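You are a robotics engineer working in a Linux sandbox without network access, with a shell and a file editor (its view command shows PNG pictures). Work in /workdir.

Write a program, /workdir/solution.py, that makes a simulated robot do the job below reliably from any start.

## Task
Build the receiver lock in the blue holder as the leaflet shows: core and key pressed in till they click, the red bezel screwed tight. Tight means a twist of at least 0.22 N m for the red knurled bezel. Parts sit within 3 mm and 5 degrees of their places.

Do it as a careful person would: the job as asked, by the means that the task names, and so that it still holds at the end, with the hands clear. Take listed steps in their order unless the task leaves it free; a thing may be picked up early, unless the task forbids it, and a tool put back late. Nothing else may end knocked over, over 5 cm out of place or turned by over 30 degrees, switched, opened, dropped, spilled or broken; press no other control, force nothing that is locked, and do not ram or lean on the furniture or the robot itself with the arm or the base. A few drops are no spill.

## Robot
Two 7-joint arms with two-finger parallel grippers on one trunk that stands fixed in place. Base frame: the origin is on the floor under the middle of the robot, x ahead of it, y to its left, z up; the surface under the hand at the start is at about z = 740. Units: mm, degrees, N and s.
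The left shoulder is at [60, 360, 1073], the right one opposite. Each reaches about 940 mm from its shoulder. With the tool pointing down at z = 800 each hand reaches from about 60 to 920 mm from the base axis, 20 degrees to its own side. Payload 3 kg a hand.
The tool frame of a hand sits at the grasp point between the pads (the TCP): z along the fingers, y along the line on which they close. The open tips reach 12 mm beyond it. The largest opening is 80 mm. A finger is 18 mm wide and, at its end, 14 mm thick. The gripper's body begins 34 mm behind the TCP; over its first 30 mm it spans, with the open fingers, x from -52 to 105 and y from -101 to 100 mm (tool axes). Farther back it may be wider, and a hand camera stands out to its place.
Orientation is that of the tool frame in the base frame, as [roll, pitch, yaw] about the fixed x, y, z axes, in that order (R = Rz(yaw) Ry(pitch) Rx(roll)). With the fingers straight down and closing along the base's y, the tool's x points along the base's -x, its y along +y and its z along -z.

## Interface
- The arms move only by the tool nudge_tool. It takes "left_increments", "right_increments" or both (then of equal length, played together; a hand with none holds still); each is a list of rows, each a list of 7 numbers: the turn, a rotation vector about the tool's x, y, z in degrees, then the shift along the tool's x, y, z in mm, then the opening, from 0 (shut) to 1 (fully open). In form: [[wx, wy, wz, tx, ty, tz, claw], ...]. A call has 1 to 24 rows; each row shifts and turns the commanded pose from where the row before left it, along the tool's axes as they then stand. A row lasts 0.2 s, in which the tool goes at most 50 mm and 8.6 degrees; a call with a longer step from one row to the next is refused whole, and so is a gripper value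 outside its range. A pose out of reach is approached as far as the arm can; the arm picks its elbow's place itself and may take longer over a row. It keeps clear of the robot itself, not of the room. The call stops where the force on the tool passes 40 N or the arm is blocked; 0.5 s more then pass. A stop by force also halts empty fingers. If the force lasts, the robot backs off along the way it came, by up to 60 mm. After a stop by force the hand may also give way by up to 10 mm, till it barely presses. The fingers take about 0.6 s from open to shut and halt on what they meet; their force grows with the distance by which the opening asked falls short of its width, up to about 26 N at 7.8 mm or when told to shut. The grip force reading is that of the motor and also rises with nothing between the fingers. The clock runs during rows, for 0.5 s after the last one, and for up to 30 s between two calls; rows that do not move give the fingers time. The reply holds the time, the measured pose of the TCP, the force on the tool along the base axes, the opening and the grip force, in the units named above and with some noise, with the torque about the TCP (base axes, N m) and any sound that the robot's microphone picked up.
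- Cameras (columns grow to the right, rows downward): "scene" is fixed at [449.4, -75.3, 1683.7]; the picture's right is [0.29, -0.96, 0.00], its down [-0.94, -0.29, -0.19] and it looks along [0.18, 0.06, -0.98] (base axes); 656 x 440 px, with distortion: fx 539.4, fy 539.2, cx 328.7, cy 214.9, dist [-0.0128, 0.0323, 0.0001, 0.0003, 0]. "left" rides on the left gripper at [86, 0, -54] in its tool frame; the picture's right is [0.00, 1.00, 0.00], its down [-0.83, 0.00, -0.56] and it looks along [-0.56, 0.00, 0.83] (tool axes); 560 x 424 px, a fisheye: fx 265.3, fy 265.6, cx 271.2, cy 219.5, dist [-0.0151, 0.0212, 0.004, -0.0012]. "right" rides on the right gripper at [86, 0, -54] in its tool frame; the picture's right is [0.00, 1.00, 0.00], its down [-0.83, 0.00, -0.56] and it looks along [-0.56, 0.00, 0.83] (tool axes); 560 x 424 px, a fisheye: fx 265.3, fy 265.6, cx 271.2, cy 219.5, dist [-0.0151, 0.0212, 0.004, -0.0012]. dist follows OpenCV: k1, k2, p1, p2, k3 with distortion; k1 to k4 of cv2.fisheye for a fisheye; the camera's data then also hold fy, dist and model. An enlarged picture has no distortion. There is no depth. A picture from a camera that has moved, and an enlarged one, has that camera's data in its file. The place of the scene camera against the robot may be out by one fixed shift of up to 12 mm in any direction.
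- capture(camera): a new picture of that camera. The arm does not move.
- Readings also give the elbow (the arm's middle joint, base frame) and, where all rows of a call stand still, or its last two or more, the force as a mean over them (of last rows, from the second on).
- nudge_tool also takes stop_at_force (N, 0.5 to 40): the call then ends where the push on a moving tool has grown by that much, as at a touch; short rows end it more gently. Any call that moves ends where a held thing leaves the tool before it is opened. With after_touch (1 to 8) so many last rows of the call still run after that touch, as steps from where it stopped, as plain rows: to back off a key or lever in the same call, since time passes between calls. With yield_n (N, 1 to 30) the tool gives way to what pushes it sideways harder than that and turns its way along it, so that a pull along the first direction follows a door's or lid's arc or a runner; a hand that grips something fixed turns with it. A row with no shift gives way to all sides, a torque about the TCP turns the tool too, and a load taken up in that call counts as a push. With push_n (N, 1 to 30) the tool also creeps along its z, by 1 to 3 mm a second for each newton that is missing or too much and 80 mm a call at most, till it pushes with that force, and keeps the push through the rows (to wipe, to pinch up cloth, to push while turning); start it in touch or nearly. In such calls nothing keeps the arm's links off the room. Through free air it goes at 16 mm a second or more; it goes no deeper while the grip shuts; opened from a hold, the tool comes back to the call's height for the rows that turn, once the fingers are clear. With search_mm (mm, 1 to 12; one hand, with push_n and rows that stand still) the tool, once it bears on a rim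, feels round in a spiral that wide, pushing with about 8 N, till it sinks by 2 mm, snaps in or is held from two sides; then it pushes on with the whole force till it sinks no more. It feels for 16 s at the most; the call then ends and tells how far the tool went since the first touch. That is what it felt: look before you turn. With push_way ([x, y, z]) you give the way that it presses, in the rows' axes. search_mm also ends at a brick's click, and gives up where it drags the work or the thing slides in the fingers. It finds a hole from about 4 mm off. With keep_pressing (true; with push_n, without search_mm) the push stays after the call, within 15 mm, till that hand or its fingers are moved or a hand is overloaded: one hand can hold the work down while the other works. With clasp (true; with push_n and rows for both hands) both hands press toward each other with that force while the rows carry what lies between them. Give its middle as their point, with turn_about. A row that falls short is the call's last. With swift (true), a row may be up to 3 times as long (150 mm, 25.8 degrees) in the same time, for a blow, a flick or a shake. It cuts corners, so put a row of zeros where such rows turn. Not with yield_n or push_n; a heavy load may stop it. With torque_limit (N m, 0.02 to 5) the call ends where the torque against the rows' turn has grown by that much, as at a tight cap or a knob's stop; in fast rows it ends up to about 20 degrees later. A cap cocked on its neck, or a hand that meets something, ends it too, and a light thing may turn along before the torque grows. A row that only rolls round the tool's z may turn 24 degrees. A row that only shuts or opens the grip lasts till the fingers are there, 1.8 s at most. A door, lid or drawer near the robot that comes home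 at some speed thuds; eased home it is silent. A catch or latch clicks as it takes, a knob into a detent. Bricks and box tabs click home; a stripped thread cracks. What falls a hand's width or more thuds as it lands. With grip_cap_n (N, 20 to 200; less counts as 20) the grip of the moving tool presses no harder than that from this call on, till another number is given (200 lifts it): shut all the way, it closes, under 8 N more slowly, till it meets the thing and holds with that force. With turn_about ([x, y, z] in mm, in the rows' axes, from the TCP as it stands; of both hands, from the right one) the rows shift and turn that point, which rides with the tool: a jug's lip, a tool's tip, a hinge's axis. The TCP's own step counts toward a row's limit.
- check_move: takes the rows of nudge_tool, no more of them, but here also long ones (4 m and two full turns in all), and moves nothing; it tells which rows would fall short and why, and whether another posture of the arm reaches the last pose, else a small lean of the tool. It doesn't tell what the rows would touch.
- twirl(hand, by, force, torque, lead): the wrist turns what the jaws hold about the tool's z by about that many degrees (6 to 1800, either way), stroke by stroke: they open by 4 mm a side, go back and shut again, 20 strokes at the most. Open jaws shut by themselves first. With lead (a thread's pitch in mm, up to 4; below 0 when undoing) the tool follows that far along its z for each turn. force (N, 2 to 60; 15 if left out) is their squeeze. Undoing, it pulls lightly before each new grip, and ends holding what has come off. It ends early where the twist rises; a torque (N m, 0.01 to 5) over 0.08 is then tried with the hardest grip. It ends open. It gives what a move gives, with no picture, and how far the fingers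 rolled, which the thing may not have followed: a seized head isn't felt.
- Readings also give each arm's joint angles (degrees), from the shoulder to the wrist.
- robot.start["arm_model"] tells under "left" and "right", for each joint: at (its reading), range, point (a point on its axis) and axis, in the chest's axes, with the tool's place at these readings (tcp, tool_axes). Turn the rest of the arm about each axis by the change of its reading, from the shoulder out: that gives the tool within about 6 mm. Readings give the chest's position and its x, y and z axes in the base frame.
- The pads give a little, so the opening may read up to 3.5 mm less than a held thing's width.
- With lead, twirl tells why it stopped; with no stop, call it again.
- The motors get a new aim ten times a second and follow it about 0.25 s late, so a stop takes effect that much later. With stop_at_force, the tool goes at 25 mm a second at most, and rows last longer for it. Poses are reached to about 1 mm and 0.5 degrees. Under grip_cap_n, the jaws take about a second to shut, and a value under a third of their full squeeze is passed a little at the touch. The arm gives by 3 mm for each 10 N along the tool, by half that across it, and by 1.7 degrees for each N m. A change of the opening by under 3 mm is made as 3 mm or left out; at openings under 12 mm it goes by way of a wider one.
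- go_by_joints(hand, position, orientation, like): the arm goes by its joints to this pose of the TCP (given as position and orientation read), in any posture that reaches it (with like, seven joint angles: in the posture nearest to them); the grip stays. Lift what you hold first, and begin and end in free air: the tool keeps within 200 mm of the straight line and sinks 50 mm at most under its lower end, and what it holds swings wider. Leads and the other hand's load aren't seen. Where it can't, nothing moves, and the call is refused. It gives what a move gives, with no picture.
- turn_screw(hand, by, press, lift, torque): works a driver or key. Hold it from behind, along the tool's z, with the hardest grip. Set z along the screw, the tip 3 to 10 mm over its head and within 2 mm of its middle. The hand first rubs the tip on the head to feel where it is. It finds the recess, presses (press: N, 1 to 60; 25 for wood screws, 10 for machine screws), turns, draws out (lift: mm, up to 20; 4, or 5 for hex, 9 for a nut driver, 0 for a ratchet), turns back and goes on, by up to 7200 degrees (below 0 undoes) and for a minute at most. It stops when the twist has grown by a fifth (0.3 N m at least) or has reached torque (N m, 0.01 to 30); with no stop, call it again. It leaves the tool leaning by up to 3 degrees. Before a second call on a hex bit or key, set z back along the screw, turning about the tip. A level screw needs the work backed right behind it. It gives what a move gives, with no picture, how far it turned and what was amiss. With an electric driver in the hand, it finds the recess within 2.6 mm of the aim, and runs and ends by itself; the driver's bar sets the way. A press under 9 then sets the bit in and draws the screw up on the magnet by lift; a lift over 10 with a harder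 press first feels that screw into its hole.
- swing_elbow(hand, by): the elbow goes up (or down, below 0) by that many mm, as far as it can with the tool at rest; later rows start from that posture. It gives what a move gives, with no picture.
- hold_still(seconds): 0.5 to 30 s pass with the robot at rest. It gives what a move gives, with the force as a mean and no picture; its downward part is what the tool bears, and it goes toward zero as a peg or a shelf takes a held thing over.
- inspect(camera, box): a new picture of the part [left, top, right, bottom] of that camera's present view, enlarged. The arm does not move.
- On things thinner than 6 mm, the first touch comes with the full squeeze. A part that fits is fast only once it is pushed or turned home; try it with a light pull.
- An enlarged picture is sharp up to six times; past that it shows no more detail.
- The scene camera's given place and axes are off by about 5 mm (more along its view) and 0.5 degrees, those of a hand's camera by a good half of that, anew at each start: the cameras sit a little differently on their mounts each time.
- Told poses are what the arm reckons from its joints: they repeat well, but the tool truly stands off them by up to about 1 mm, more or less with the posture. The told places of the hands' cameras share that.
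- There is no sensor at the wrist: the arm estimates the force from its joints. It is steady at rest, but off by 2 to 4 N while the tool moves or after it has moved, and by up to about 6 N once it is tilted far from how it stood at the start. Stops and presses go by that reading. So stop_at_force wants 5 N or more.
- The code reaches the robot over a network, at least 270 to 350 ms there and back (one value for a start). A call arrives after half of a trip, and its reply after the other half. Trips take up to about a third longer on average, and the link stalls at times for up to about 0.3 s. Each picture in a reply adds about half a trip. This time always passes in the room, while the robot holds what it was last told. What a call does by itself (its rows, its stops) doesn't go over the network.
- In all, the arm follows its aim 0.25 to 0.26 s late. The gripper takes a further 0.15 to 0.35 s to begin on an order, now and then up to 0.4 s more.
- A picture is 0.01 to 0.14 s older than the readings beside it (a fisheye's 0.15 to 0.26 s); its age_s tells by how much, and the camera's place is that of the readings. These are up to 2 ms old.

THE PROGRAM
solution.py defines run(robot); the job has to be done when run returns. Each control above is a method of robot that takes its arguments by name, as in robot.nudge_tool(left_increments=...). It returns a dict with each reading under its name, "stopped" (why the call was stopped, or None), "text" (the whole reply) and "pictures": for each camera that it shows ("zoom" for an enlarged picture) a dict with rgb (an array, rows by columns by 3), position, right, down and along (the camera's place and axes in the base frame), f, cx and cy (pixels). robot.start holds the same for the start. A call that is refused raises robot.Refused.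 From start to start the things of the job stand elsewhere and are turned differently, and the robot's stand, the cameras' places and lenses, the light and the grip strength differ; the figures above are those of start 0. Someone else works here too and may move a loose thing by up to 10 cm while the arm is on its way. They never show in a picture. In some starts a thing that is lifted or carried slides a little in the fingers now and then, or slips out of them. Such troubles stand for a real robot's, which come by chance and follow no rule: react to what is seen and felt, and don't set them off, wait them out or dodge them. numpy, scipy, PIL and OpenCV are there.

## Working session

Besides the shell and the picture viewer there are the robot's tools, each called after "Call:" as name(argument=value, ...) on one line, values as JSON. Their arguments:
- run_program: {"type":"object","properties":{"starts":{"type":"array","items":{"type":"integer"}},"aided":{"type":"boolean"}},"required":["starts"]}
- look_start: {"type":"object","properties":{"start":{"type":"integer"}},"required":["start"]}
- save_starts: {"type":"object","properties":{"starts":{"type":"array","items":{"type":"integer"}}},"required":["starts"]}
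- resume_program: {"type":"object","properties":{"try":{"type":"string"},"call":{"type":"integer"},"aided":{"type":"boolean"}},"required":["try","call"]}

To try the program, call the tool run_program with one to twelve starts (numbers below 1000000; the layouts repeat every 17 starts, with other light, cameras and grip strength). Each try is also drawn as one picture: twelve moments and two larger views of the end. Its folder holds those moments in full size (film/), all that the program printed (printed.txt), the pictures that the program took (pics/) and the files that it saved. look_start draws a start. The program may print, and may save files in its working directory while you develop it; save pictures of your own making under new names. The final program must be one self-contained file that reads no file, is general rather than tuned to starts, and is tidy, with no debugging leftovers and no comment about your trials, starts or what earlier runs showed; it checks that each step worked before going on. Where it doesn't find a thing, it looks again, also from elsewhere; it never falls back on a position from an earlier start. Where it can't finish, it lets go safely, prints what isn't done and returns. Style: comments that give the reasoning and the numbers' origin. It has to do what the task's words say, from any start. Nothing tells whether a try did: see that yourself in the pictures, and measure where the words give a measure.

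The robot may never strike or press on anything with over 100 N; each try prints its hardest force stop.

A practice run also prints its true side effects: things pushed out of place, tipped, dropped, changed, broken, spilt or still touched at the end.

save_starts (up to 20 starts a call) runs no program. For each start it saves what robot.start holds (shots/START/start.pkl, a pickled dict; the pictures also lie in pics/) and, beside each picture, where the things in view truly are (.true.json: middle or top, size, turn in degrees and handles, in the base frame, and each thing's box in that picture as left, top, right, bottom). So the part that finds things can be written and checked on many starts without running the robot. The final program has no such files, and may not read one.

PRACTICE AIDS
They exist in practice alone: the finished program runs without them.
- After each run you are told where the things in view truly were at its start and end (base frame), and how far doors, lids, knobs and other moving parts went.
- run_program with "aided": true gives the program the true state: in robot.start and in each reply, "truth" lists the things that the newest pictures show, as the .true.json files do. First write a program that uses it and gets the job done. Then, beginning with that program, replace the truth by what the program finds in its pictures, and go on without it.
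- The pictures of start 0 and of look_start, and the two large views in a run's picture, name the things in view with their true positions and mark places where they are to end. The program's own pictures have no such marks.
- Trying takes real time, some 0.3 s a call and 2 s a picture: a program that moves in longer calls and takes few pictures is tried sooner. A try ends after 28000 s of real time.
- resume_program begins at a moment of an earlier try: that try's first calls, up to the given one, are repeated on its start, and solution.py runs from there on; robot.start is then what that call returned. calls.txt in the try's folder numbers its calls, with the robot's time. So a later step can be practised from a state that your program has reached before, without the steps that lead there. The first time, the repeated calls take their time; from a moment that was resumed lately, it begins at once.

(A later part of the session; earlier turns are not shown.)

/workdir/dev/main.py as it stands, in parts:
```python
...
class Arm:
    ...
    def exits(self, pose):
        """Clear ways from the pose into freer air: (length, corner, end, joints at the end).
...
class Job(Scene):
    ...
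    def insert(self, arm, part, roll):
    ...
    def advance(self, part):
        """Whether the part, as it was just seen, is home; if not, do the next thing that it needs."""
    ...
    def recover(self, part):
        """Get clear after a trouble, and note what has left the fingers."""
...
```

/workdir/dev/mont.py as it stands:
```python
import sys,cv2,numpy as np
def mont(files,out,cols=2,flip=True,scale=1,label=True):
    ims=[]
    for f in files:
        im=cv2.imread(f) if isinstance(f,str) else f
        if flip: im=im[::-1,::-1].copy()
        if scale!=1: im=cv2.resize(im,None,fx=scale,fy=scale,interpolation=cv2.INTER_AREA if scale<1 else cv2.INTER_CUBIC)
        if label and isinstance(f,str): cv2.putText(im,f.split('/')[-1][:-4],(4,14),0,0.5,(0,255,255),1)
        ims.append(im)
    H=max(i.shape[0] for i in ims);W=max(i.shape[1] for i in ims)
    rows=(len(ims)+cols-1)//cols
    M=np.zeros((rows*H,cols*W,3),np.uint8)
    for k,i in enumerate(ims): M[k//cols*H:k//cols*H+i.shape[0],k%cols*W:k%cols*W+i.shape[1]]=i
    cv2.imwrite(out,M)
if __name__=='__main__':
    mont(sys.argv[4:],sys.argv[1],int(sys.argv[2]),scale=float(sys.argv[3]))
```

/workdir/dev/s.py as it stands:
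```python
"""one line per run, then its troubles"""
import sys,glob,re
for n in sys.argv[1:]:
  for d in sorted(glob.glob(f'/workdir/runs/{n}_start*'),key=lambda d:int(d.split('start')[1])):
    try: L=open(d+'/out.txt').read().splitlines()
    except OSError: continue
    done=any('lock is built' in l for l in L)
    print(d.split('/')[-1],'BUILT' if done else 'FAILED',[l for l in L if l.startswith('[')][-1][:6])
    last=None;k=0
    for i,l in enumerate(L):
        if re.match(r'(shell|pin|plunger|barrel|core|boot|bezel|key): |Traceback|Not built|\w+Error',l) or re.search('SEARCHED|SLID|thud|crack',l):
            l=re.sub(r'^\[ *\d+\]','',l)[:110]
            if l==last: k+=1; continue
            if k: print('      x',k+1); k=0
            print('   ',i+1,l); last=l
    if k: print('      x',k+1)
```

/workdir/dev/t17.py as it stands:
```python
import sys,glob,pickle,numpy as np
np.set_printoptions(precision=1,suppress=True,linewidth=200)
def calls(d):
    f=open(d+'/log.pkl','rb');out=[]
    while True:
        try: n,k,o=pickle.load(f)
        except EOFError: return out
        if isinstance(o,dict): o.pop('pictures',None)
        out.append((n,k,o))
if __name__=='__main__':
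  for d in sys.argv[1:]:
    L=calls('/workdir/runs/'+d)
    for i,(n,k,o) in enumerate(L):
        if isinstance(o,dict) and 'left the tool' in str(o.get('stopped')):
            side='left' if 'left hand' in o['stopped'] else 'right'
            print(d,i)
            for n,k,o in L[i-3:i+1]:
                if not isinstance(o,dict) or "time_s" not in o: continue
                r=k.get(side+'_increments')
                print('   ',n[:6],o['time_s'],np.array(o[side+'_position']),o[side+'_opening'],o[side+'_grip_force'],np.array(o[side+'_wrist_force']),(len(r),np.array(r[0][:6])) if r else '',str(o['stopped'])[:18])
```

Call:
run_program(starts=[1,2,3,5,6,9,10,11,12,13,14,15], aided=true)

```text
start 1: the program did not end by itself; ended at 22 s after 18 calls; force stops 0; side effects: none; picture: runs/022_start1/film.png
truly, at the start (base frame, mm): blue lock holder middle [700.0, -174.0, 756.0], turned 11.0 degrees; chrome lock shell middle [687.0, 294.0, 775.0], turned -112.0 degrees; long steel pin middle [789.0, 170.0, 765.0], turned 8.0 degrees; dark plunger middle [731.0, 300.0, 750.0], turned 9.0 degrees; brass barrel middle [743.0, 44.0, 762.0], turned -165.0 degrees; rubber boot middle [689.0, 217.0, 762.0], turned 47.0 degrees; black faced core middle [748.0, 191.0, 758.0], turned -103.0 degrees; red knurled bezel middle [636.0, 145.0, 756.0], turned -177.0 degrees; orange key middle [658.0, 73.0, 775.0], turned -84.0 degrees; receiver parts board middle [713.0, 154.0, 752.0], turned -84.0 degrees; green t-shirt middle [663.0, -647.0, 781.0], its own corners (two of the hem, then the upper outer ends) [[794.0, -648.0, 743.0], [647.0, -671.0, 742.0], [759.0, -542.0, 741.0], [748.0, -714.0, 741.0]], the middle of its top edge [532.0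, -621.0, 748.0], 13% lying open
truly, at the end (base frame, mm): blue lock holder middle [700.0, -174.0, 756.0], turned 11.0 degrees; chrome lock shell middle [687.0, 294.0, 775.0], turned -112.0 degrees; long steel pin middle [789.0, 170.0, 765.0], turned 8.0 degrees; dark plunger middle [731.0, 300.0, 750.0], turned 9.0 degrees; brass barrel middle [743.0, 44.0, 762.0], turned -165.0 degrees; rubber boot middle [689.0, 217.0, 762.0], turned 47.0 degrees; black faced core middle [748.0, 191.0, 758.0], turned -103.0 degrees; red knurled bezel middle [636.0, 145.0, 756.0], turned -177.0 degrees; orange key middle [658.0, 73.0, 775.0], turned -84.0 degrees; receiver parts board middle [713.0, 154.0, 752.0], turned -84.0 degrees; green t-shirt middle [663.0, -647.0, 781.0], its own corners (two of the hem, then the upper outer ends) [[794.0, -648.0, 743.0], [647.0, -671.0, 742.0], [759.0, -542.0, 741.0], [748.0, -714.0, 741.0]], the middle of its top edge [532.0, -621.0, 748.0], 13% lying open

start 2: the program ran to its end; ended at 994 s after 457 calls; force stops 0; side effects: none; picture: runs/022_start2/film.png
truly, at the start (base frame, mm): blue lock holder middle [740.0, -118.0, 756.0], turned 90.0 degrees; chrome lock shell middle [624.0, 258.0, 779.0], turned 102.0 degrees; long steel pin middle [793.0, 262.0, 765.0], turned 2.0 degrees; dark plunger middle [854.0, 203.0, 750.0], turned 88.0 degrees; brass barrel middle [856.0, 287.0, 750.0], turned 3.0 degrees; rubber boot middle [662.0, 384.0, 759.0], turned 111.0 degrees; black faced core middle [630.0, 128.0, 754.0], turned -73.0 degrees; red knurled bezel middle [777.0, 380.0, 755.0], turned 125.0 degrees; orange key middle [651.0, 180.0, 775.0], turned -90.0 degrees; receiver parts board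 middle [715.0, 255.0, 752.0], turned -90.0 degrees
truly, at the end (base frame, mm): blue lock holder middle [740.0, -118.0, 756.0], turned 90.0 degrees; chrome lock shell middle [740.0, -175.0, 790.0], turned -89.0 degrees; long steel pin middle [740.0, -122.0, 771.0], turned 0.0 degrees; dark plunger middle [740.0, -175.0, 784.0], turned -44.0 degrees; brass barrel middle [740.0, -176.0, 807.0], turned -90.0 degrees; rubber boot middle [740.0, -176.0, 797.0], turned 70.0 degrees; black faced core middle [740.0, -176.0, 814.0], turned 88.0 degrees; red knurled bezel middle [740.0, -175.0, 817.0], turned -30.0 degrees; orange key middle [740.0, -176.0, 832.0], turned -86.0 degrees; green t-shirt middle [663.0, -547.0, 781.0], its own corners (two of the hem, then the upper outer ends) [[794.0, -548.0, 743.0], [647.0, -571.0, 742.0], [759.0, -442.0, 741.0], [748.0, -614.0, 741.0]], the middle of its top edge [532.0, -521.0, 748.0], 13% lying open

start 3: the program ran to its end; ended at 836 s after 396 calls; force stops 0; side effects: none; picture: runs/022_start3/film.png
truly, at the start (base frame, mm): blue lock holder middle [663.0, -221.0, 756.0], turned -53.0 degrees; chrome lock shell middle [637.0, 139.0, 779.0], turned 113.0 degrees; long steel pin middle [728.0, 64.0, 765.0], turned 3.0 degrees; dark plunger middle [629.0, 59.0, 759.0], turned -110.0 degrees; brass barrel middle [787.0, 50.0, 750.0], turned -95.0 degrees; rubber boot middle [583.0, 121.0, 762.0], turned -88.0 degrees; black faced core middle [652.0, -103.0, 748.0], turned 111.0 degrees; red knurled bezel middle [733.0, 183.0, 755.0], turned -44.0 degrees; orange key middle [590.0, -24.0, 775.0], turned -88.0 degrees; receiver parts board middle [651.0, 54.0, 752.0], turned -88.0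 degrees
truly, at the end (base frame, mm): blue lock holder middle [663.0, -221.0, 756.0], turned -53.0 degrees; chrome lock shell middle [628.0, -176.0, 790.0], turned 128.0 degrees; long steel pin middle [660.0, -218.0, 771.0], turned 36.0 degrees; dark plunger middle [628.0, -176.0, 784.0], turned -127.0 degrees; brass barrel middle [629.0, -175.0, 807.0], turned 127.0 degrees; rubber boot middle [628.0, -176.0, 797.0], turned -128.0 degrees; black faced core middle [629.0, -175.0, 814.0], turned 124.0 degrees; red knurled bezel middle [628.0, -176.0, 817.0], turned -121.0 degrees; orange key middle [629.0, -176.0, 833.0], turned -54.0 degrees; green t-shirt middle [613.0, -747.0, 781.0], its own corners (two of the hem, then the upper outer ends) [[744.0, -748.0, 743.0], [597.0, -771.0, 742.0], [710.0, -642.0, 741.0], [698.0, -813.0, 741.0]], the middle of its top edge [483.0, -721.0, 748.0], 13% lying open

start 5: the program ran to its end; ended at 516 s after 236 calls; force stops 0; side effects: shell plunger is still touched; picture: runs/022_start5/film.png
truly, at the start (base frame, mm): blue lock holder middle [655.0, -177.0, 756.0], turned -11.0 degrees; chrome lock shell middle [758.0, 286.0, 755.0], turned -178.0 degrees; long steel pin middle [793.0, 112.0, 765.0], turned 2.0 degrees; dark plunger middle [770.0, -42.0, 750.0], turned 3.0 degrees; brass barrel middle [819.0, -35.0, 753.0], turned -47.0 degrees; rubber boot middle [650.0, 175.0, 762.0], turned -90.0 degrees; black faced core middle [758.0, 154.0, 758.0], turned 28.0 degrees; red knurled bezel middle [686.0, 80.0, 756.0], turned -16.0 degrees; orange key middle [651.0, 30.0, 775.0], turned -90.0 degrees; receiver parts board middle [715.0, 105.0, 752.0], turned -90.0 degrees
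truly, at the end (base frame, mm): blue lock holder middle [655.0, -177.0, 756.0], turned -11.0 degrees; chrome lock shell middle [598.0, -166.0, 790.0], turned 169.0 degrees; long steel pin middle [650.0, -176.0, 771.0], turned 78.0 degrees; dark plunger middle [541.0, -7.0, 849.0], turned -29.0 degrees; brass barrel middle [819.0, -35.0, 753.0], turned -47.0 degrees; rubber boot middle [650.0, 175.0, 762.0], turned -90.0 degrees; black faced core middle [758.0, 154.0, 758.0], turned 28.0 degrees; red knurled bezel middle [686.0, 80.0, 756.0], turned -16.0 degrees; orange key middle [651.0, 30.0, 775.0], turned -90.0 degrees; receiver parts board middle [715.0, 105.0, 752.0], turned -90.0 degrees; receiver lock leaflet middle [969.0, -61.0, 873.0], turned -90.0 degrees

start 6: the program ran to its end; ended at 784 s after 360 calls; force stops 0; side effects: none; picture: runs/022_start6/film.png
truly, at the start (base frame, mm): blue lock holder middle [622.0, -81.0, 756.0], turned -17.0 degrees; chrome lock shell middle [580.0, 210.0, 779.0], turned 101.0 degrees; long steel pin middle [743.0, 212.0, 765.0], turned 2.0 degrees; dark plunger middle [619.0, 305.0, 759.0], turned 130.0 degrees; brass barrel middle [757.0, 98.0, 762.0], turned 18.0 degrees; rubber boot middle [691.0, 72.0, 758.0], turned -104.0 degrees; black faced core middle [727.0, 353.0, 748.0], turned 68.0 degrees; red knurled bezel middle [635.0, 129.0, 756.0], turned 10.0 degrees; orange key middle [601.0, 130.0, 775.0], turned -90.0 degrees; receiver parts board middle [665.0, 205.0, 752.0], turned -90.0 degrees
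truly, at the end (base frame, mm): blue lock holder middle [622.0, -81.0, 756.0], turned -17.0 degrees; chrome lock shell middle [567.0, -64.0, 790.0], turned 163.0 degrees; long steel pin middle [618.0, -80.0, 771.0], turned 71.0 degrees; dark plunger middle [566.0, -64.0, 784.0], turned 94.0 degrees; brass barrel middle [567.0, -64.0, 807.0], turned -18.0 degrees; rubber boot middle [566.0, -64.0, 797.0], turned -91.0 degrees; black faced core middle [567.0, -64.0, 814.0], turned -21.0 degrees; red knurled bezel middle [567.0, -64.0, 817.0], turned -80.0 degrees; orange key middle [566.0, -64.0, 833.0], turned -15.0 degrees; green t-shirt middle [613.0, -597.0, 781.0], its own corners (two of the hem, then the upper outer ends) [[744.0, -598.0, 743.0], [597.0, -621.0, 742.0], [709.0, -492.0, 741.0], [698.0, -664.0, 741.0]], the middle of its top edge [482.0, -571.0, 748.0], 13% lying open

start 9: the program ran to its end; ended at 825 s after 392 calls; force stops 0; side effects: none; picture: runs/022_start9/film.png
truly, at the start (base frame, mm): blue lock holder middle [658.0, -65.0, 756.0], turned 16.0 degrees; chrome lock shell middle [665.0, 353.0, 779.0], turned 61.0 degrees; long steel pin middle [743.0, 262.0, 765.0], turned 1.0 degrees; dark plunger middle [773.0, 152.0, 759.0], turned 84.0 degrees; brass barrel middle [557.0, 209.0, 762.0], turned -88.0 degrees; rubber boot middle [713.0, 144.0, 762.0], turned 173.0 degrees; black faced core middle [636.0, 251.0, 758.0], turned 62.0 degrees; red knurled bezel middle [591.0, 124.0, 753.0], turned 162.0 degrees; orange key middle [601.0, 180.0, 775.0], turned -90.0 degrees; receiver parts board middle [665.0, 255.0, 752.0], turned -90.0 degrees
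truly, at the end (base frame, mm): blue lock holder middle [658.0, -65.0, 756.0], turned 16.0 degrees; chrome lock shell middle [603.0, -80.0, 790.0], turned 16.0 degrees; long steel pin middle [654.0, -66.0, 771.0], turned -74.0 degrees; rubber boot middle [602.0, -80.0, 797.0], turned 150.0 degrees; black faced core middle [603.0, -80.0, 814.0], turned 11.0 degrees; red knurled bezel middle [603.0, -80.0, 817.0], turned 151.0 degrees; orange key middle [603.0, -80.0, 833.0], turned -163.0 degrees; green t-shirt middle [613.0, -547.0, 781.0], its own corners (two of the hem, then the upper outer ends) [[744.0, -548.0, 743.0], [597.0, -571.0, 742.0], [709.0, -442.0, 741.0], [698.0, -614.0, 741.0]], the middle of its top edge [482.0, -521.0, 748.0], 13% lying open; receiver parts board middle [665.0, 255.0, 752.0], turned -90.0 degrees

start 10: the program ran to its end; ended at 1108 s after 521 calls; force stops 0; side effects: none; picture: runs/022_start10/film.png
truly, at the start (base frame, mm): blue lock holder middle [732.0, -124.0, 756.0], turned -50.0 degrees; chrome lock shell middle [851.0, 274.0, 779.0], turned -158.0 degrees; long steel pin middle [843.0, 162.0, 765.0], turned 1.0 degrees; dark plunger middle [733.0, 131.0, 759.0], turned 160.0 degrees; brass barrel middle [732.0, 66.0, 762.0], turned 85.0 degrees; rubber boot middle [709.0, 250.0, 762.0], turned 39.0 degrees; black faced core middle [662.0, 177.0, 758.0], turned 9.0 degrees; red knurled bezel middle [822.0, 42.0, 756.0], turned -171.0 degrees; orange key middle [701.0, 80.0, 775.0], turned -90.0 degrees; receiver parts board middle [765.0, 155.0, 752.0], turned -90.0 degrees; green t-shirt middle [713.0, -647.0, 781.0], its own corners (two of the hem, then the upper outer ends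) [[844.0, -648.0, 743.0], [697.0, -671.0, 742.0], [809.0, -542.0, 741.0], [798.0, -714.0, 741.0]], the middle of its top edge [582.0, -621.0, 748.0], 13% lying open
truly, at the end (base frame, mm): blue lock holder middle [732.0, -124.0, 756.0], turned -50.0 degrees; chrome lock shell middle [695.0, -80.0, 790.0], turned 130.0 degrees; long steel pin middle [729.0, -120.0, 771.0], turned 40.0 degrees; dark plunger middle [695.0, -80.0, 784.0], turned 143.0 degrees; brass barrel middle [695.0, -80.0, 807.0], turned 129.0 degrees; rubber boot middle [695.0, -80.0, 797.0], turned 23.0 degrees; black faced core middle [695.0, -80.0, 814.0], turned 125.0 degrees; red knurled bezel middle [695.0, -80.0, 817.0], turned 156.0 degrees; orange key middle [696.0, -81.0, 832.0], turned -52.0 degrees; green t-shirt middle [713.0, -647.0, 781.0], its own corners (two of the hem, then the upper outer ends) [[844.0, -648.0, 743.0], [697.0, -671.0, 742.0], [809.0, -542.0, 741.0], [798.0, -714.0, 741.0]], the middle of its top edge [582.0, -621.0, 748.0], 13% lying open

start 11: the program ran to its end; ended at 1219 s after 563 calls; force stops 0; side effects: none; picture: runs/022_start11/film.png
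truly, at the start (base frame, mm): blue lock holder middle [711.0, -179.0, 756.0], turned 131.0 degrees; chrome lock shell middle [807.0, -32.0, 775.0], turned -65.0 degrees; long steel pin middle [793.0, 112.0, 765.0], turned 3.0 degrees; dark plunger middle [743.0, 162.0, 759.0], turned -153.0 degrees; brass barrel middle [703.0, 224.0, 762.0], turned -177.0 degrees; rubber boot middle [659.0, 217.0, 762.0], turned 82.0 degrees; black faced core middle [717.0, 45.0, 758.0], turned -25.0 degrees; red knurled bezel middle [668.0, 125.0, 756.0], turned 94.0 degrees; orange key middle [651.0, 30.0, 775.0], turned -90.0 degrees; receiver parts board middle [715.0, 105.0, 752.0], turned -90.0 degrees
truly, at the end (base frame, mm): blue lock holder middle [711.0, -179.0, 756.0], turned 131.0 degrees; chrome lock shell middle [749.0, -223.0, 790.0], turned -49.0 degrees; long steel pin middle [714.0, -183.0, 771.0], turned 41.0 degrees; rubber boot middle [748.0, -223.0, 797.0], turned 42.0 degrees; black faced core middle [749.0, -222.0, 814.0], turned 127.0 degrees; red knurled bezel middle [749.0, -223.0, 817.0], turned 52.0 degrees; orange key middle [748.0, -222.0, 833.0], turned -49.0 degrees; green t-shirt middle [663.0, -697.0, 781.0], its own corners (two of the hem, then the upper outer ends) [[794.0, -698.0, 743.0], [647.0, -721.0, 742.0], [760.0, -592.0, 741.0], [748.0, -763.0, 741.0]], the middle of its top edge [533.0, -671.0, 748.0], 13% lying open

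start 12: the program ran to its end; ended at 223 s after 131 calls; force stops 1, the hardest at 63 N; side effects: none; picture: runs/022_start12/film.png
truly, at the start (base frame, mm): blue lock holder middle [625.0, -143.0, 756.0], turned -36.0 degrees; chrome lock shell middle [568.0, 257.0, 779.0], turned -138.0 degrees; long steel pin middle [743.0, 212.0, 765.0], turned 1.0 degrees; dark plunger middle [707.0, 211.0, 759.0], turned -104.0 degrees; brass barrel middle [694.0, 350.0, 750.0], turned 14.0 degrees; rubber boot middle [603.0, 335.0, 759.0], turned 116.0 degrees; black faced core middle [659.0, 185.0, 758.0], turned -74.0 degrees; red knurled bezel middle [600.0, 200.0, 756.0], turned -90.0 degrees; orange key middle [601.0, 130.0, 775.0], turned -90.0 degrees; receiver parts board middle [665.0, 205.0, 752.0], turned -90.0 degrees; receiver lock leaflet middle [909.0, 17.0, 873.0], turned -88.0 degrees
truly, at the end (base frame, mm): blue lock holder middle [625.0, -143.0, 756.0], turned -36.0 degrees; chrome lock shell middle [578.0, -109.0, 790.0], turned 144.0 degrees; long steel pin middle [522.0, 29.0, 750.0], turned -156.0 degrees; dark plunger middle [707.0, 211.0, 759.0], turned -104.0 degrees; brass barrel middle [694.0, 350.0, 750.0], turned 14.0 degrees; rubber boot middle [603.0, 335.0, 759.0], turned 116.0 degrees; black faced core middle [659.0, 185.0, 758.0], turned -74.0 degrees; red knurled bezel middle [600.0, 200.0, 756.0], turned -90.0 degrees; orange key middle [601.0, 130.0, 775.0], turned -90.0 degrees; green t-shirt middle [613.0, -597.0, 781.0], its own corners (two of the hem, then the upper outer ends) [[744.0, -598.0, 743.0], [597.0, -621.0, 742.0], [709.0, -492.0, 741.0], [698.0, -664.0, 741.0]], the middle of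 its top edge [482.0, -571.0, 748.0], 13% lying open

start 13: the program ran to its end; ended at 993 s after 478 calls; force stops 1, the hardest at 40 N; side effects: none; picture: runs/022_start13/film.png
truly, at the start (base frame, mm): blue lock holder middle [662.0, -140.0, 756.0], turned -179.0 degrees; chrome lock shell middle [683.0, 221.0, 779.0], turned 106.0 degrees; long steel pin middle [735.0, 165.0, 765.0], turned 7.0 degrees; dark plunger middle [733.0, 258.0, 759.0], turned 161.0 degrees; brass barrel middle [709.0, 42.0, 762.0], turned -35.0 degrees; rubber boot middle [603.0, 250.0, 762.0], turned 49.0 degrees; black faced core middle [645.0, 52.0, 758.0], turned -165.0 degrees; red knurled bezel middle [586.0, 125.0, 756.0], turned 12.0 degrees; orange key middle [602.0, 71.0, 775.0], turned -85.0 degrees; receiver parts board middle [658.0, 151.0, 752.0], turned -85.0 degrees
truly, at the end (base frame, mm): blue lock holder middle [662.0, -140.0, 756.0], turned -179.0 degrees; chrome lock shell middle [720.0, -139.0, 790.0], turned -179.0 degrees; long steel pin middle [667.0, -140.0, 771.0], turned -90.0 degrees; dark plunger middle [720.0, -139.0, 784.0], turned -125.0 degrees; brass barrel middle [720.0, -139.0, 807.0], turned 0.0 degrees; rubber boot middle [720.0, -139.0, 797.0], turned -28.0 degrees; black faced core middle [720.0, -139.0, 814.0], turned 177.0 degrees; red knurled bezel middle [720.0, -139.0, 817.0], turned -52.0 degrees; orange key middle [721.0, -139.0, 833.0], turned 178.0 degrees; green t-shirt middle [613.0, -647.0, 781.0], its own corners (two of the hem, then the upper outer ends) [[744.0, -648.0, 743.0], [597.0, -671.0, 742.0], [710.0, -542.0, 741.0], [698.0, -713.0, 741.0]], the middle of its top edge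 [483.0, -621.0, 748.0], 13% lying open

start 14: the program ran to its end; ended at 169 s after 105 calls; force stops 0; side effects: none; picture: runs/022_start14/film.png
truly, at the start (base frame, mm): blue lock holder middle [781.0, -32.0, 756.0], turned 96.0 degrees; chrome lock shell middle [782.0, 335.0, 779.0], turned -90.0 degrees; long steel pin middle [850.0, 261.0, 765.0], turned 1.0 degrees; dark plunger middle [865.0, 141.0, 759.0], turned 161.0 degrees; brass barrel middle [690.0, 137.0, 762.0], turned -140.0 degrees; rubber boot middle [730.0, 387.0, 758.0], turned 32.0 degrees; black faced core middle [744.0, 161.0, 758.0], turned -63.0 degrees; red knurled bezel middle [686.0, 278.0, 756.0], turned 50.0 degrees; orange key middle [708.0, 180.0, 775.0], turned -90.0 degrees; receiver parts board middle [772.0, 255.0, 752.0], turned -90.0 degrees
truly, at the end (base frame, mm): blue lock holder middle [781.0, -32.0, 756.0], turned 96.0 degrees; chrome lock shell middle [787.0, -89.0, 790.0], turned -84.0 degrees; long steel pin middle [519.0, 5.0, 750.0], turned -15.0 degrees; dark plunger middle [864.0, 141.0, 759.0], turned 161.0 degrees; brass barrel middle [689.0, 137.0, 762.0], turned -139.0 degrees; rubber boot middle [730.0, 387.0, 758.0], turned 31.0 degrees; black faced core middle [743.0, 161.0, 758.0], turned -62.0 degrees; red knurled bezel middle [685.0, 278.0, 756.0], turned 50.0 degrees; orange key middle [704.0, 180.0, 775.0], turned -90.0 degrees; green t-shirt middle [713.0, -547.0, 781.0], its own corners (two of the hem, then the upper outer ends) [[844.0, -548.0, 743.0], [697.0, -571.0, 742.0], [809.0, -442.0, 741.0], [798.0, -614.0, 741.0]], the middle of its top edge [582.0, -521.0, 748.0], 13% lying open

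start 15: the program ran to its end; ended at 957 s after 465 calls; force stops 0; side effects: none; picture: runs/022_start15/film.png
truly, at the start (base frame, mm): blue lock holder middle [613.0, -129.0, 756.0], turned 78.0 degrees; chrome lock shell middle [694.0, 110.0, 779.0], turned 79.0 degrees; long steel pin middle [743.0, 162.0, 765.0], turned 3.0 degrees; dark plunger middle [675.0, 220.0, 759.0], turned 31.0 degrees; brass barrel middle [607.0, 290.0, 750.0], turned -3.0 degrees; rubber boot middle [543.0, 212.0, 758.0], turned -1.0 degrees; black faced core middle [646.0, 63.0, 758.0], turned 48.0 degrees; red knurled bezel middle [583.0, 128.0, 756.0], turned -157.0 degrees; orange key middle [601.0, 80.0, 775.0], turned -90.0 degrees; receiver parts board middle [665.0, 155.0, 752.0], turned -90.0 degrees
truly, at the end (base frame, mm): blue lock holder middle [613.0, -129.0, 756.0], turned 78.0 degrees; chrome lock shell middle [601.0, -185.0, 790.0], turned 78.0 degrees; long steel pin middle [612.0, -133.0, 771.0], turned 166.0 degrees; brass barrel middle [602.0, -185.0, 807.0], turned -102.0 degrees; rubber boot middle [602.0, -185.0, 797.0], turned -60.0 degrees; black faced core middle [602.0, -185.0, 814.0], turned 74.0 degrees; red knurled bezel middle [601.0, -185.0, 817.0], turned 148.0 degrees; orange key middle [602.0, -184.0, 833.0], turned -100.0 degrees; green t-shirt middle [613.0, -647.0, 781.0], its own corners (two of the hem, then the upper outer ends) [[744.0, -648.0, 743.0], [597.0, -671.0, 742.0], [710.0, -542.0, 741.0], [698.0, -713.0, 741.0]], the middle of its top edge [483.0, -621.0, 748.0], 13% lying open
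```

```bash
cd /workdir
python3 dev/s.py 022; tail -5 runs/022_start1/out.txt | cut -c1-200; tail -5 runs/022_start1/printed.txt; ls runs/022_start1
```

```text
022_start1 FAILED [  71]
022_start2 BUILT [1392]
    474  SEARCHED [-0.24 -2.68  1.38] [0.5 0.4 2.2] the right tool went since the first touch: [-0.8, -2.6, -20.6]
022_start3 BUILT [1254]
    99  SLID [-0.13 -0.04  1.11] [-0.    1.02  0.06]
    113 pin: the pin doesn't show in the lock
022_start5 FAILED [ 829]
    158 plunger: the plunger isn't as it was
    166 plunger: the plunger isn't where it was
    245 Traceback (most recent call last):
    269 IndexError: tuple index out of range
022_start6 BUILT [1179]
022_start9 BUILT [1254]
    215 core: the core isn't as it was
    223 core: the core isn't where it was
022_start10 BUILT [1514]
    56  SLID [ 0.94 -0.07  5.07] [0.7  0.26 1.69]
    58 shell: the shell has slid
    108 pin: the pin has slid
    127  call nudge_tool right 225.5 thud stopped in row 6 (right hand): the held thing left the tool; the commanded p
    128 pin: stopped in row 6 (right hand): the held thing left the tool; the commanded pose is now the measured one
    167  call go_by_joints left 317.2 thud stopped (left hand): the held thing left the tool; the commanded pose is no
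    169 pin: stopped (left hand): the held thing left the tool; the commanded pose is now the measured one
022_start11 BUILT [1574]
    65  SEARCHED [-1.31  0.81  0.63] [ 1.2 -2.5  5.5]  99.5, 2.8, 26.5, -1.3]
    268 core: the fingers didn't close on the core
      x 2
    307  SLID [ 3.35 -0.76 -0.16] [-0.87 -0.99 -3.45]
    384 boot: the fingers didn't close on the boot
    402  SLID [-0.01  0.04  3.54] [-0.    0.09  0.  ]
    462 bezel: the bezel isn't as it was
    471 bezel: the bezel isn't where it was
    556  SLID [ 3.06  0.09 -0.68] [-0.49 -0.75  1.65]
    577  SEARCHED [ 1.27 -1.58  3.93] [-0.5  0.2  2.1] 
022_start12 FAILED [ 453]
    103 pin: stopped in row 3 (left hand): the force on the tool passed its limit at 63 N (the readings are from after
    107 pin: the pin doesn't show in the fingers
      x 13
    157 Not built in: pin, plunger, barrel, core, boot, bezel, key
022_start13 BUILT [1402]
    47 shell: the shell is caught
    130 pin: the pin doesn't show in the lock
    164  call nudge_tool left 285.9 thud stopped in row 12 (left hand): the held thing left the tool; the commanded po
    165 plunger: stopped in row 12 (left hand): the held thing left the tool; the commanded pose is now the measured o
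    369  SLID [-0.05 -0.01  4.31] [ 0.23  0.18 -0.  ]
022_start14 FAILED [ 394]
    87 pin: the pin doesn't show in the fingers
      x 14
    141 Not built in: pin, plunger, barrel, core, boot, bezel, key
022_start15 BUILT [1299]
    107 pin: the pin doesn't show in the lock
    147 plunger: the plunger has slid
    193 barrel: stopped in row 4 (left hand): the held thing left the tool; the commanded pose is now the measured one
    274 core: there is no way to take the core
      x 2
    486  SLID [-3.58 -0.13  3.09] [0.29 1.43 0.16]
    488 key: the key has slid
[  70] hint barrel 0
[  70] hint core 0
[  70] hint boot 0
[  70] hint bezel 0
[  71] hint key 0.52
calls.txt
d001_survey.pkl
d002_holder.pkl
film
film.png
log.pkl
out.txt
pics
printed.txt
shell.pkl
solution.py
```

```bash
cd /workdir; cat runs/022_start1/printed.txt; tail -3 runs/022_start1/calls.txt | cut -c1-200; cat runs/022_start1/out.txt | cut -c1-150; free -m; cat /sys/fs/cgroup/memory.events /sys/fs/cgroup/memory.peak /sys/fs/cgroup/memory.max 2>/dev/null; df -h /workdir | tail -1; sed -n 232,272p runs/022_start5/out.txt | cut -c1-170
```

```text
16 20.0 s inspect
17 20.6 s inspect
18 21.2 s inspect
[   0] ===== shell 0.0
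[   0] SAVED shell calls 0
[   3] calibrated right 0.73 [-1.8   2.85 -0.87]
[   6] calibrated left 0.71 [ 0.14  2.32 -3.61]
[  11] swung right 9.3 0.64 [-2.08 -0.25  2.66  0.45 -1.07 -0.47  0.68]
[  21] swung right 15.4 0.75 [ 0.3   0.1  -0.29 -0.15 -0.12  0.05 -0.18]
[  24] swung left 18.6 0.95 [-1.26  0.16  1.63 -0.07 -0.76  0.22  0.32]
[  52] fixtures (0.36, [1028.0, -78.0], -90) (0.53, [713.0, 154.0], -83)
[  63] fixtures holder 0.58 3795.58 [ 699.34 -173.08] 10.65
[  68] hint shell 0
[  70] hint pin 0.44
[  70] hint plunger 0
[  70] hint barrel 0
[  70] hint core 0
[  70] hint boot 0
[  70] hint bezel 0
[  71] hint key 0.52
               total        used        free      shared  buff/cache   available
Mem:            3984         291        3768          13          96        3692
Swap:              0           0           0
/dev/vda        252G  4.0G   78G   5% /
    s045_aim c218
[ 801] aim 0.71 0.69 191.57 [-0.05  0.    0.05] [0.01 0.01 0.  ]
    s046_aim c221
[ 806] at grip [-0.34 -0.2  -0.11] [ 0.2 -1.1  0.4]
[ 807] closed 18.5 32.3 [ 0.1 -1.1  0.4]
[ 811] held 0.67 0.67 [-0.05  0.09  0.25] [ 0.   -0.3   0.28] 18.5 31.9
    s047_held c229
[ 811] seating inf 101.59
[ 811] meet [540.   0. 850.] [ 0.   -0.94 -0.34] 1.69 [-0.63  0.45 -0.64]
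[ 818] swung left 506.1 0.45 [-1.75  0.17  1.78 -0.01 -0.27 -0.37 -0.3 ]
[ 822] held 0.7 0.7 [ 0.08 -0.02  0.01] [0.   0.14 0.19] 18.5 32.5
    s048_held c233
[ 829] swung right 515.3 0.63 [-2.23 -0.17  2.98  0.41 -1.58 -1.14  0.58]
Traceback (most recent call last):
  File "/workdir/dev/go.py", line 7, in go
    if not resume: return main.run(robot)
                          ~~~~~~~~^^^^^^^
  File "/workdir/dev/main.py", line 2250, in run
    if not job.build(part):
           ~~~~~~~~~^^^^^^
  File "/workdir/dev/main.py", line 2215, in build
    self.pass_on(carrier, part)
    ~~~~~~~~~~~~^^^^^^^^^^^^^^^
  File "/workdir/dev/main.py", line 2027, in pass_on
    elif not self.hand_over(arm, part):
             ~~~~~~~~~~~~~~^^^^^^^^^^^
  File "/workdir/dev/main.py", line 1978, in hand_over
    self.close_in(taker, part, plan[1])
    ~~~~~~~~~~~~~^^^^^^^^^^^^^^^^^^^^^^
  File "/workdir/dev/main.py", line 1928, in close_in
    pose = self.see_again(part, views)
  File "/workdir/dev/main.py", line 1817, in see_again
    last = fit_shape(shape, slipped(fit), views[-1:], 0.5, **options)
                            ~~~~~~~^^^^^
  File "/workdir/dev/main.py", line 1588, in slipped
    return shift(*fit.slips[-1]) @ fit.pose
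                  ~~~~~~~~~^^^^
IndexError: tuple index out of range
```

```bash
cd /workdir; sed -n 72,112p runs/022_start12/out.txt | cut -c1-200; echo; sed -n 66,92p runs/022_start14/out.txt | cut -c1-200
```

```text
    s011_examine c56
    s012_examine c56
[ 304] advance [408.91  -5.64 -84.07] 53.59
[ 310] truly [([707.0, 211.0, 759.0], 0, -104.0)]
[ 310] near board 0.56 637.69 [-0.31  0.2   0.92]
[ 311] examined plunger 0.79 [706.86 210.65 759.24] [-0.  0.  1.]
    s013_examine c60
    s014_examine c60
[ 316] pick pin left 2.12 26 [-1.95  5.67 87.47] [ 0.33 -0.95 -0.01]
[ 321] swung left 127.6 0.86 [-0.87  0.01  0.97 -0.14 -0.92  0.38  0.76]
[ 323] aim 0.62 0.62 409.97 [-0.49  0.09 -0.13] [ 0.09 -0.   -0.19]
    s015_aim c63
[ 327] aim 0.63 0.66 398.41 [ 0.17  0.02 -0.08] [ 0.02 -0.03  0.07]
    s016_aim c66
[ 333] at grip [ 0.42  0.48 -0.34] [-2.2  0.8  1.7]
[ 335] closed 15.4 33.6 [-1.8  0.5  1.8]
[ 341] held 0.55 0.45 [ 0.24 -0.07 -0.32] [ 0.    0.19 -0.1 ] 15.4 33.6
    s017_held c74
[ 341] seating inf 89.81
[ 342] meet [540.   0. 890.] [ 0.   -1.   -0.09] 0.41 [-0.    1.    0.09]
[ 354] swung left 153.5 0.24 [-1.67  0.15  1.72 -0.15 -0.39 -0.18 -0.18]
[ 358] held 0.54 0.43 [-0.01 -0.05  0.17] [ 0.   -0.08 -0.06] 15.4 34.0
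    s018_held c78
[ 365] swung right 161.8 0.28 [-0.72 -0.06  0.78 -0.08 -0.21 -0.37  0.07]
[ 368] aim 0.52 0.52 343.83 [-4.38 -3.08 -2.14] [-0.49 -0.06  0.18]
    s019_aim c82
[ 373] aim 0.5 0.48 311.08 [ 0.07 -0.15 -0.18] [-0.06 -0.01  0.01]
    s020_aim c85
[ 381] at grip [ 0.   -0.59  0.32] [-1.3 -0.1  1.4]
[ 383] closed 15.4 33.8 [ 1.4  1.3 -0.1]
[ 387] call nudge_tool left 179.8 None stopped in row 3 (left hand): the force on the tool passed its limit at 63 N (the readings are from after the 
pin: stopped in row 3 (left hand): the force on the tool passed its limit at 63 N (the readings are from after the stop) (hand on the other arm); the commanded pose is now the measured one
[ 388] TROUBLE [([542.0, 5.0, 913.0], 159, -75.0)]
[ 393] held 0.13 0.1 [0.16 0.14 0.45] [0.   0.69 1.12] 15.4 33.8
    s021_held c96
pin: the pin doesn't show in the fingers
[ 394] TROUBLE [([542.0, 8.0, 914.0], 159, -75.0)]
[ 395] held 0.13 0.1 [0.15 0.02 0.49] [0.   0.65 1.03] 15.4 33.8
    s022_held c98
pin: the pin doesn't show in the fingers
[ 396] TROUBLE [([542.0, 8.0, 914.0], 159, -75.0)]

[ 310] advance [0.18 0.68 0.97] 0.22
[ 310] ===== pin 105.1
[ 310] SAVED pin calls 53
[ 313] swung left 109.1 0.61 [ 1.47  0.02 -3.04  0.01  2.69  0.18 -0.64]
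[ 316] swung left 111.9 0.31 [-1.09  0.06  1.6  -0.06 -1.35  0.11  0.75]
[ 317] truly [([850.0, 261.0, 765.0], 90, 2.0)]
[ 317] near board 0.43 1226.42 [-3.87 -2.67 -1.01]
[ 319] examined pin 0.43 [846.49 261.82 767.16] [-0. -1.  0.]
    s011_examine c57
    s012_examine c57
[ 319] advance [-107.37   -4.67  415.15] 173.41
[ 319] pick pin left 0.51 26 [-2.03  2.21 66.  ] [ 0.68 -0.74 -0.  ]
[ 323] swung left 118.2 0.34 [ 0.28  0.06 -0.37 -0.04  0.52 -0.07  0.02]
[ 325] aim 0.58 0.58 357.2 [ 0.45 -4.19  0.01] [ 0.28 -0.   -0.02]
    s013_aim c60
[ 328] aim 0.56 0.56 323.65 [-0.11  0.01 -0.03] [-0.2   0.01  0.01]
    s014_aim c63
[ 333] at grip [-0.4  -0.15  0.36] [ 1.4 -1.   0.5]
[ 335] closed 15.4 23.9 [ 2.1 -1.5  0.5]
[ 340] held 0.18 0.12 [0.37 0.11 0.38] [-0.   -0.02  1.72] 15.4 24.1
    s015_held c71
pin: the pin doesn't show in the fingers
[ 341] TROUBLE [([848.0, 262.0, 794.0], 90, 11.0)]
[ 342] held 0.18 0.14 [0.37 0.15 0.31] [-0.   -0.08  1.67] 15.4 24.1
    s016_held c73
pin: the pin doesn't show in the fingers
[ 344] TROUBLE [([848.0, 262.0, 794.0], 90, 11.0)]
```

```bash
cd /workdir; dmesg 2>/dev/null | tail -5; R=runs; python3 dev/mont.py tmp/m.png 4 0.7 $R/022_start12/s018_held.jpg $R/022_start12/s019_aim.jpg $R/022_start12/s020_aim.jpg $R/022_start12/s021_held.jpg $R/022_start14/s011_examine.jpg $R/022_start14/s012_examine.jpg $R/022_start14/s014_aim.jpg $R/022_start14/s015_held.jpg; python3 - <<'E'
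import sys; sys.path.insert(0,'dev')
from t17 import *
L=calls('/workdir/runs/022_start12')
for i in range(84,97):
    n,k,o=L[i]
    if 'left_position' in o: print(i,n[:6],list(k)[0][:5],*[np.array(o[s+q]) for s in('left','right') for q in('_position','_orientation','_opening','_wrist_force')],str(o['stopped'])[:10])
E
```

```text
84 nudge_ right [539.6   0.4 889.6] [104.6 -69.3 -13.5] 15.4 [-3.9 -0.5 -0.5] [543.  -43.7 904.7] [ 74.9  69.2 166.1] 24.1 [-2.   1.3 -0.8] None
86 nudge_ right [539.6  -0.  889.5] [104.6 -69.3 -13.5] 15.4 [-4.5 -0.3 -0.8] [543.2 -35.8 904.2] [ 75.8  69.6 166.9] 24.1 [-1.5  1.2 -1. ] None
87 nudge_ right [539.5  -0.3 889.5] [104.6 -69.3 -13.5] 15.4 [-5.4 -0.5 -1.4] [543.4 -27.2 905.6] [ 76.9  69.3 168.5] 24.1 [-1.3  2.6 -1.1] None
88 nudge_ right [539.6  -0.2 889.8] [104.7 -69.3 -13.6] 15.4 [-5.3 -0.8 -2.5] [542.9 -18.9 906.5] [ 75.7  69.6 166.8] 24.1 [-2.3  2.  -0.8] None
89 nudge_ right [539.4   0.5 889.9] [104.6 -69.3 -13.5] 15.4 [-6.3  0.4 -2.3] [542.7 -17.3 906.3] [ 75.7  69.6 166.8] 23.8 [-1.2 -0.2 -0.1] None
90 nudge_ right [539.7   0.6 889.9] [104.5 -69.2 -13.4] 15.4 [-5.7  1.  -2.6] [543.6 -13.5 906.4] [ 76.9  69.3 167.9] 23.8 [-1.3 -0.1  1.4] None
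91 nudge_ right [538.5  -0.5 890.5] [104.4 -69.3 -13.5] 15.4 [-7.4  1.2 -0.1] [544.5 -14.4 906.3] [ 77.   69.4 168.1] 15.4 [ 1.4  1.3 -0.1] None
92 nudge_ left_ [538.8   0.1 890.2] [104.4 -69.3 -13.5] 24.5 [-6.5  0.8 -0.5] [544.2 -13.7 906.1] [ 76.9  69.4 168.1] 15.4 [0.7 0.6 0.3] None
93 nudge_ left_ [536.6  25.6 894.3] [106.3 -69.3 -15.4] 24.1 [-3.   3.8 -0.3] [541.   -0.1 908.4] [ 75.9  69.3 166.9] 15.4 [-1.7 -2.7 -2. ] stopped in
95 nudge_ left_ [535.2  62.4 897.6] [106.1 -69.3 -15.5] 24.1 [-4.7 -1.8 -0.1] [540.    2.6 909.3] [ 75.7  69.3 166.9] 15.4 [-1.6  1.8 -2.3] None
```

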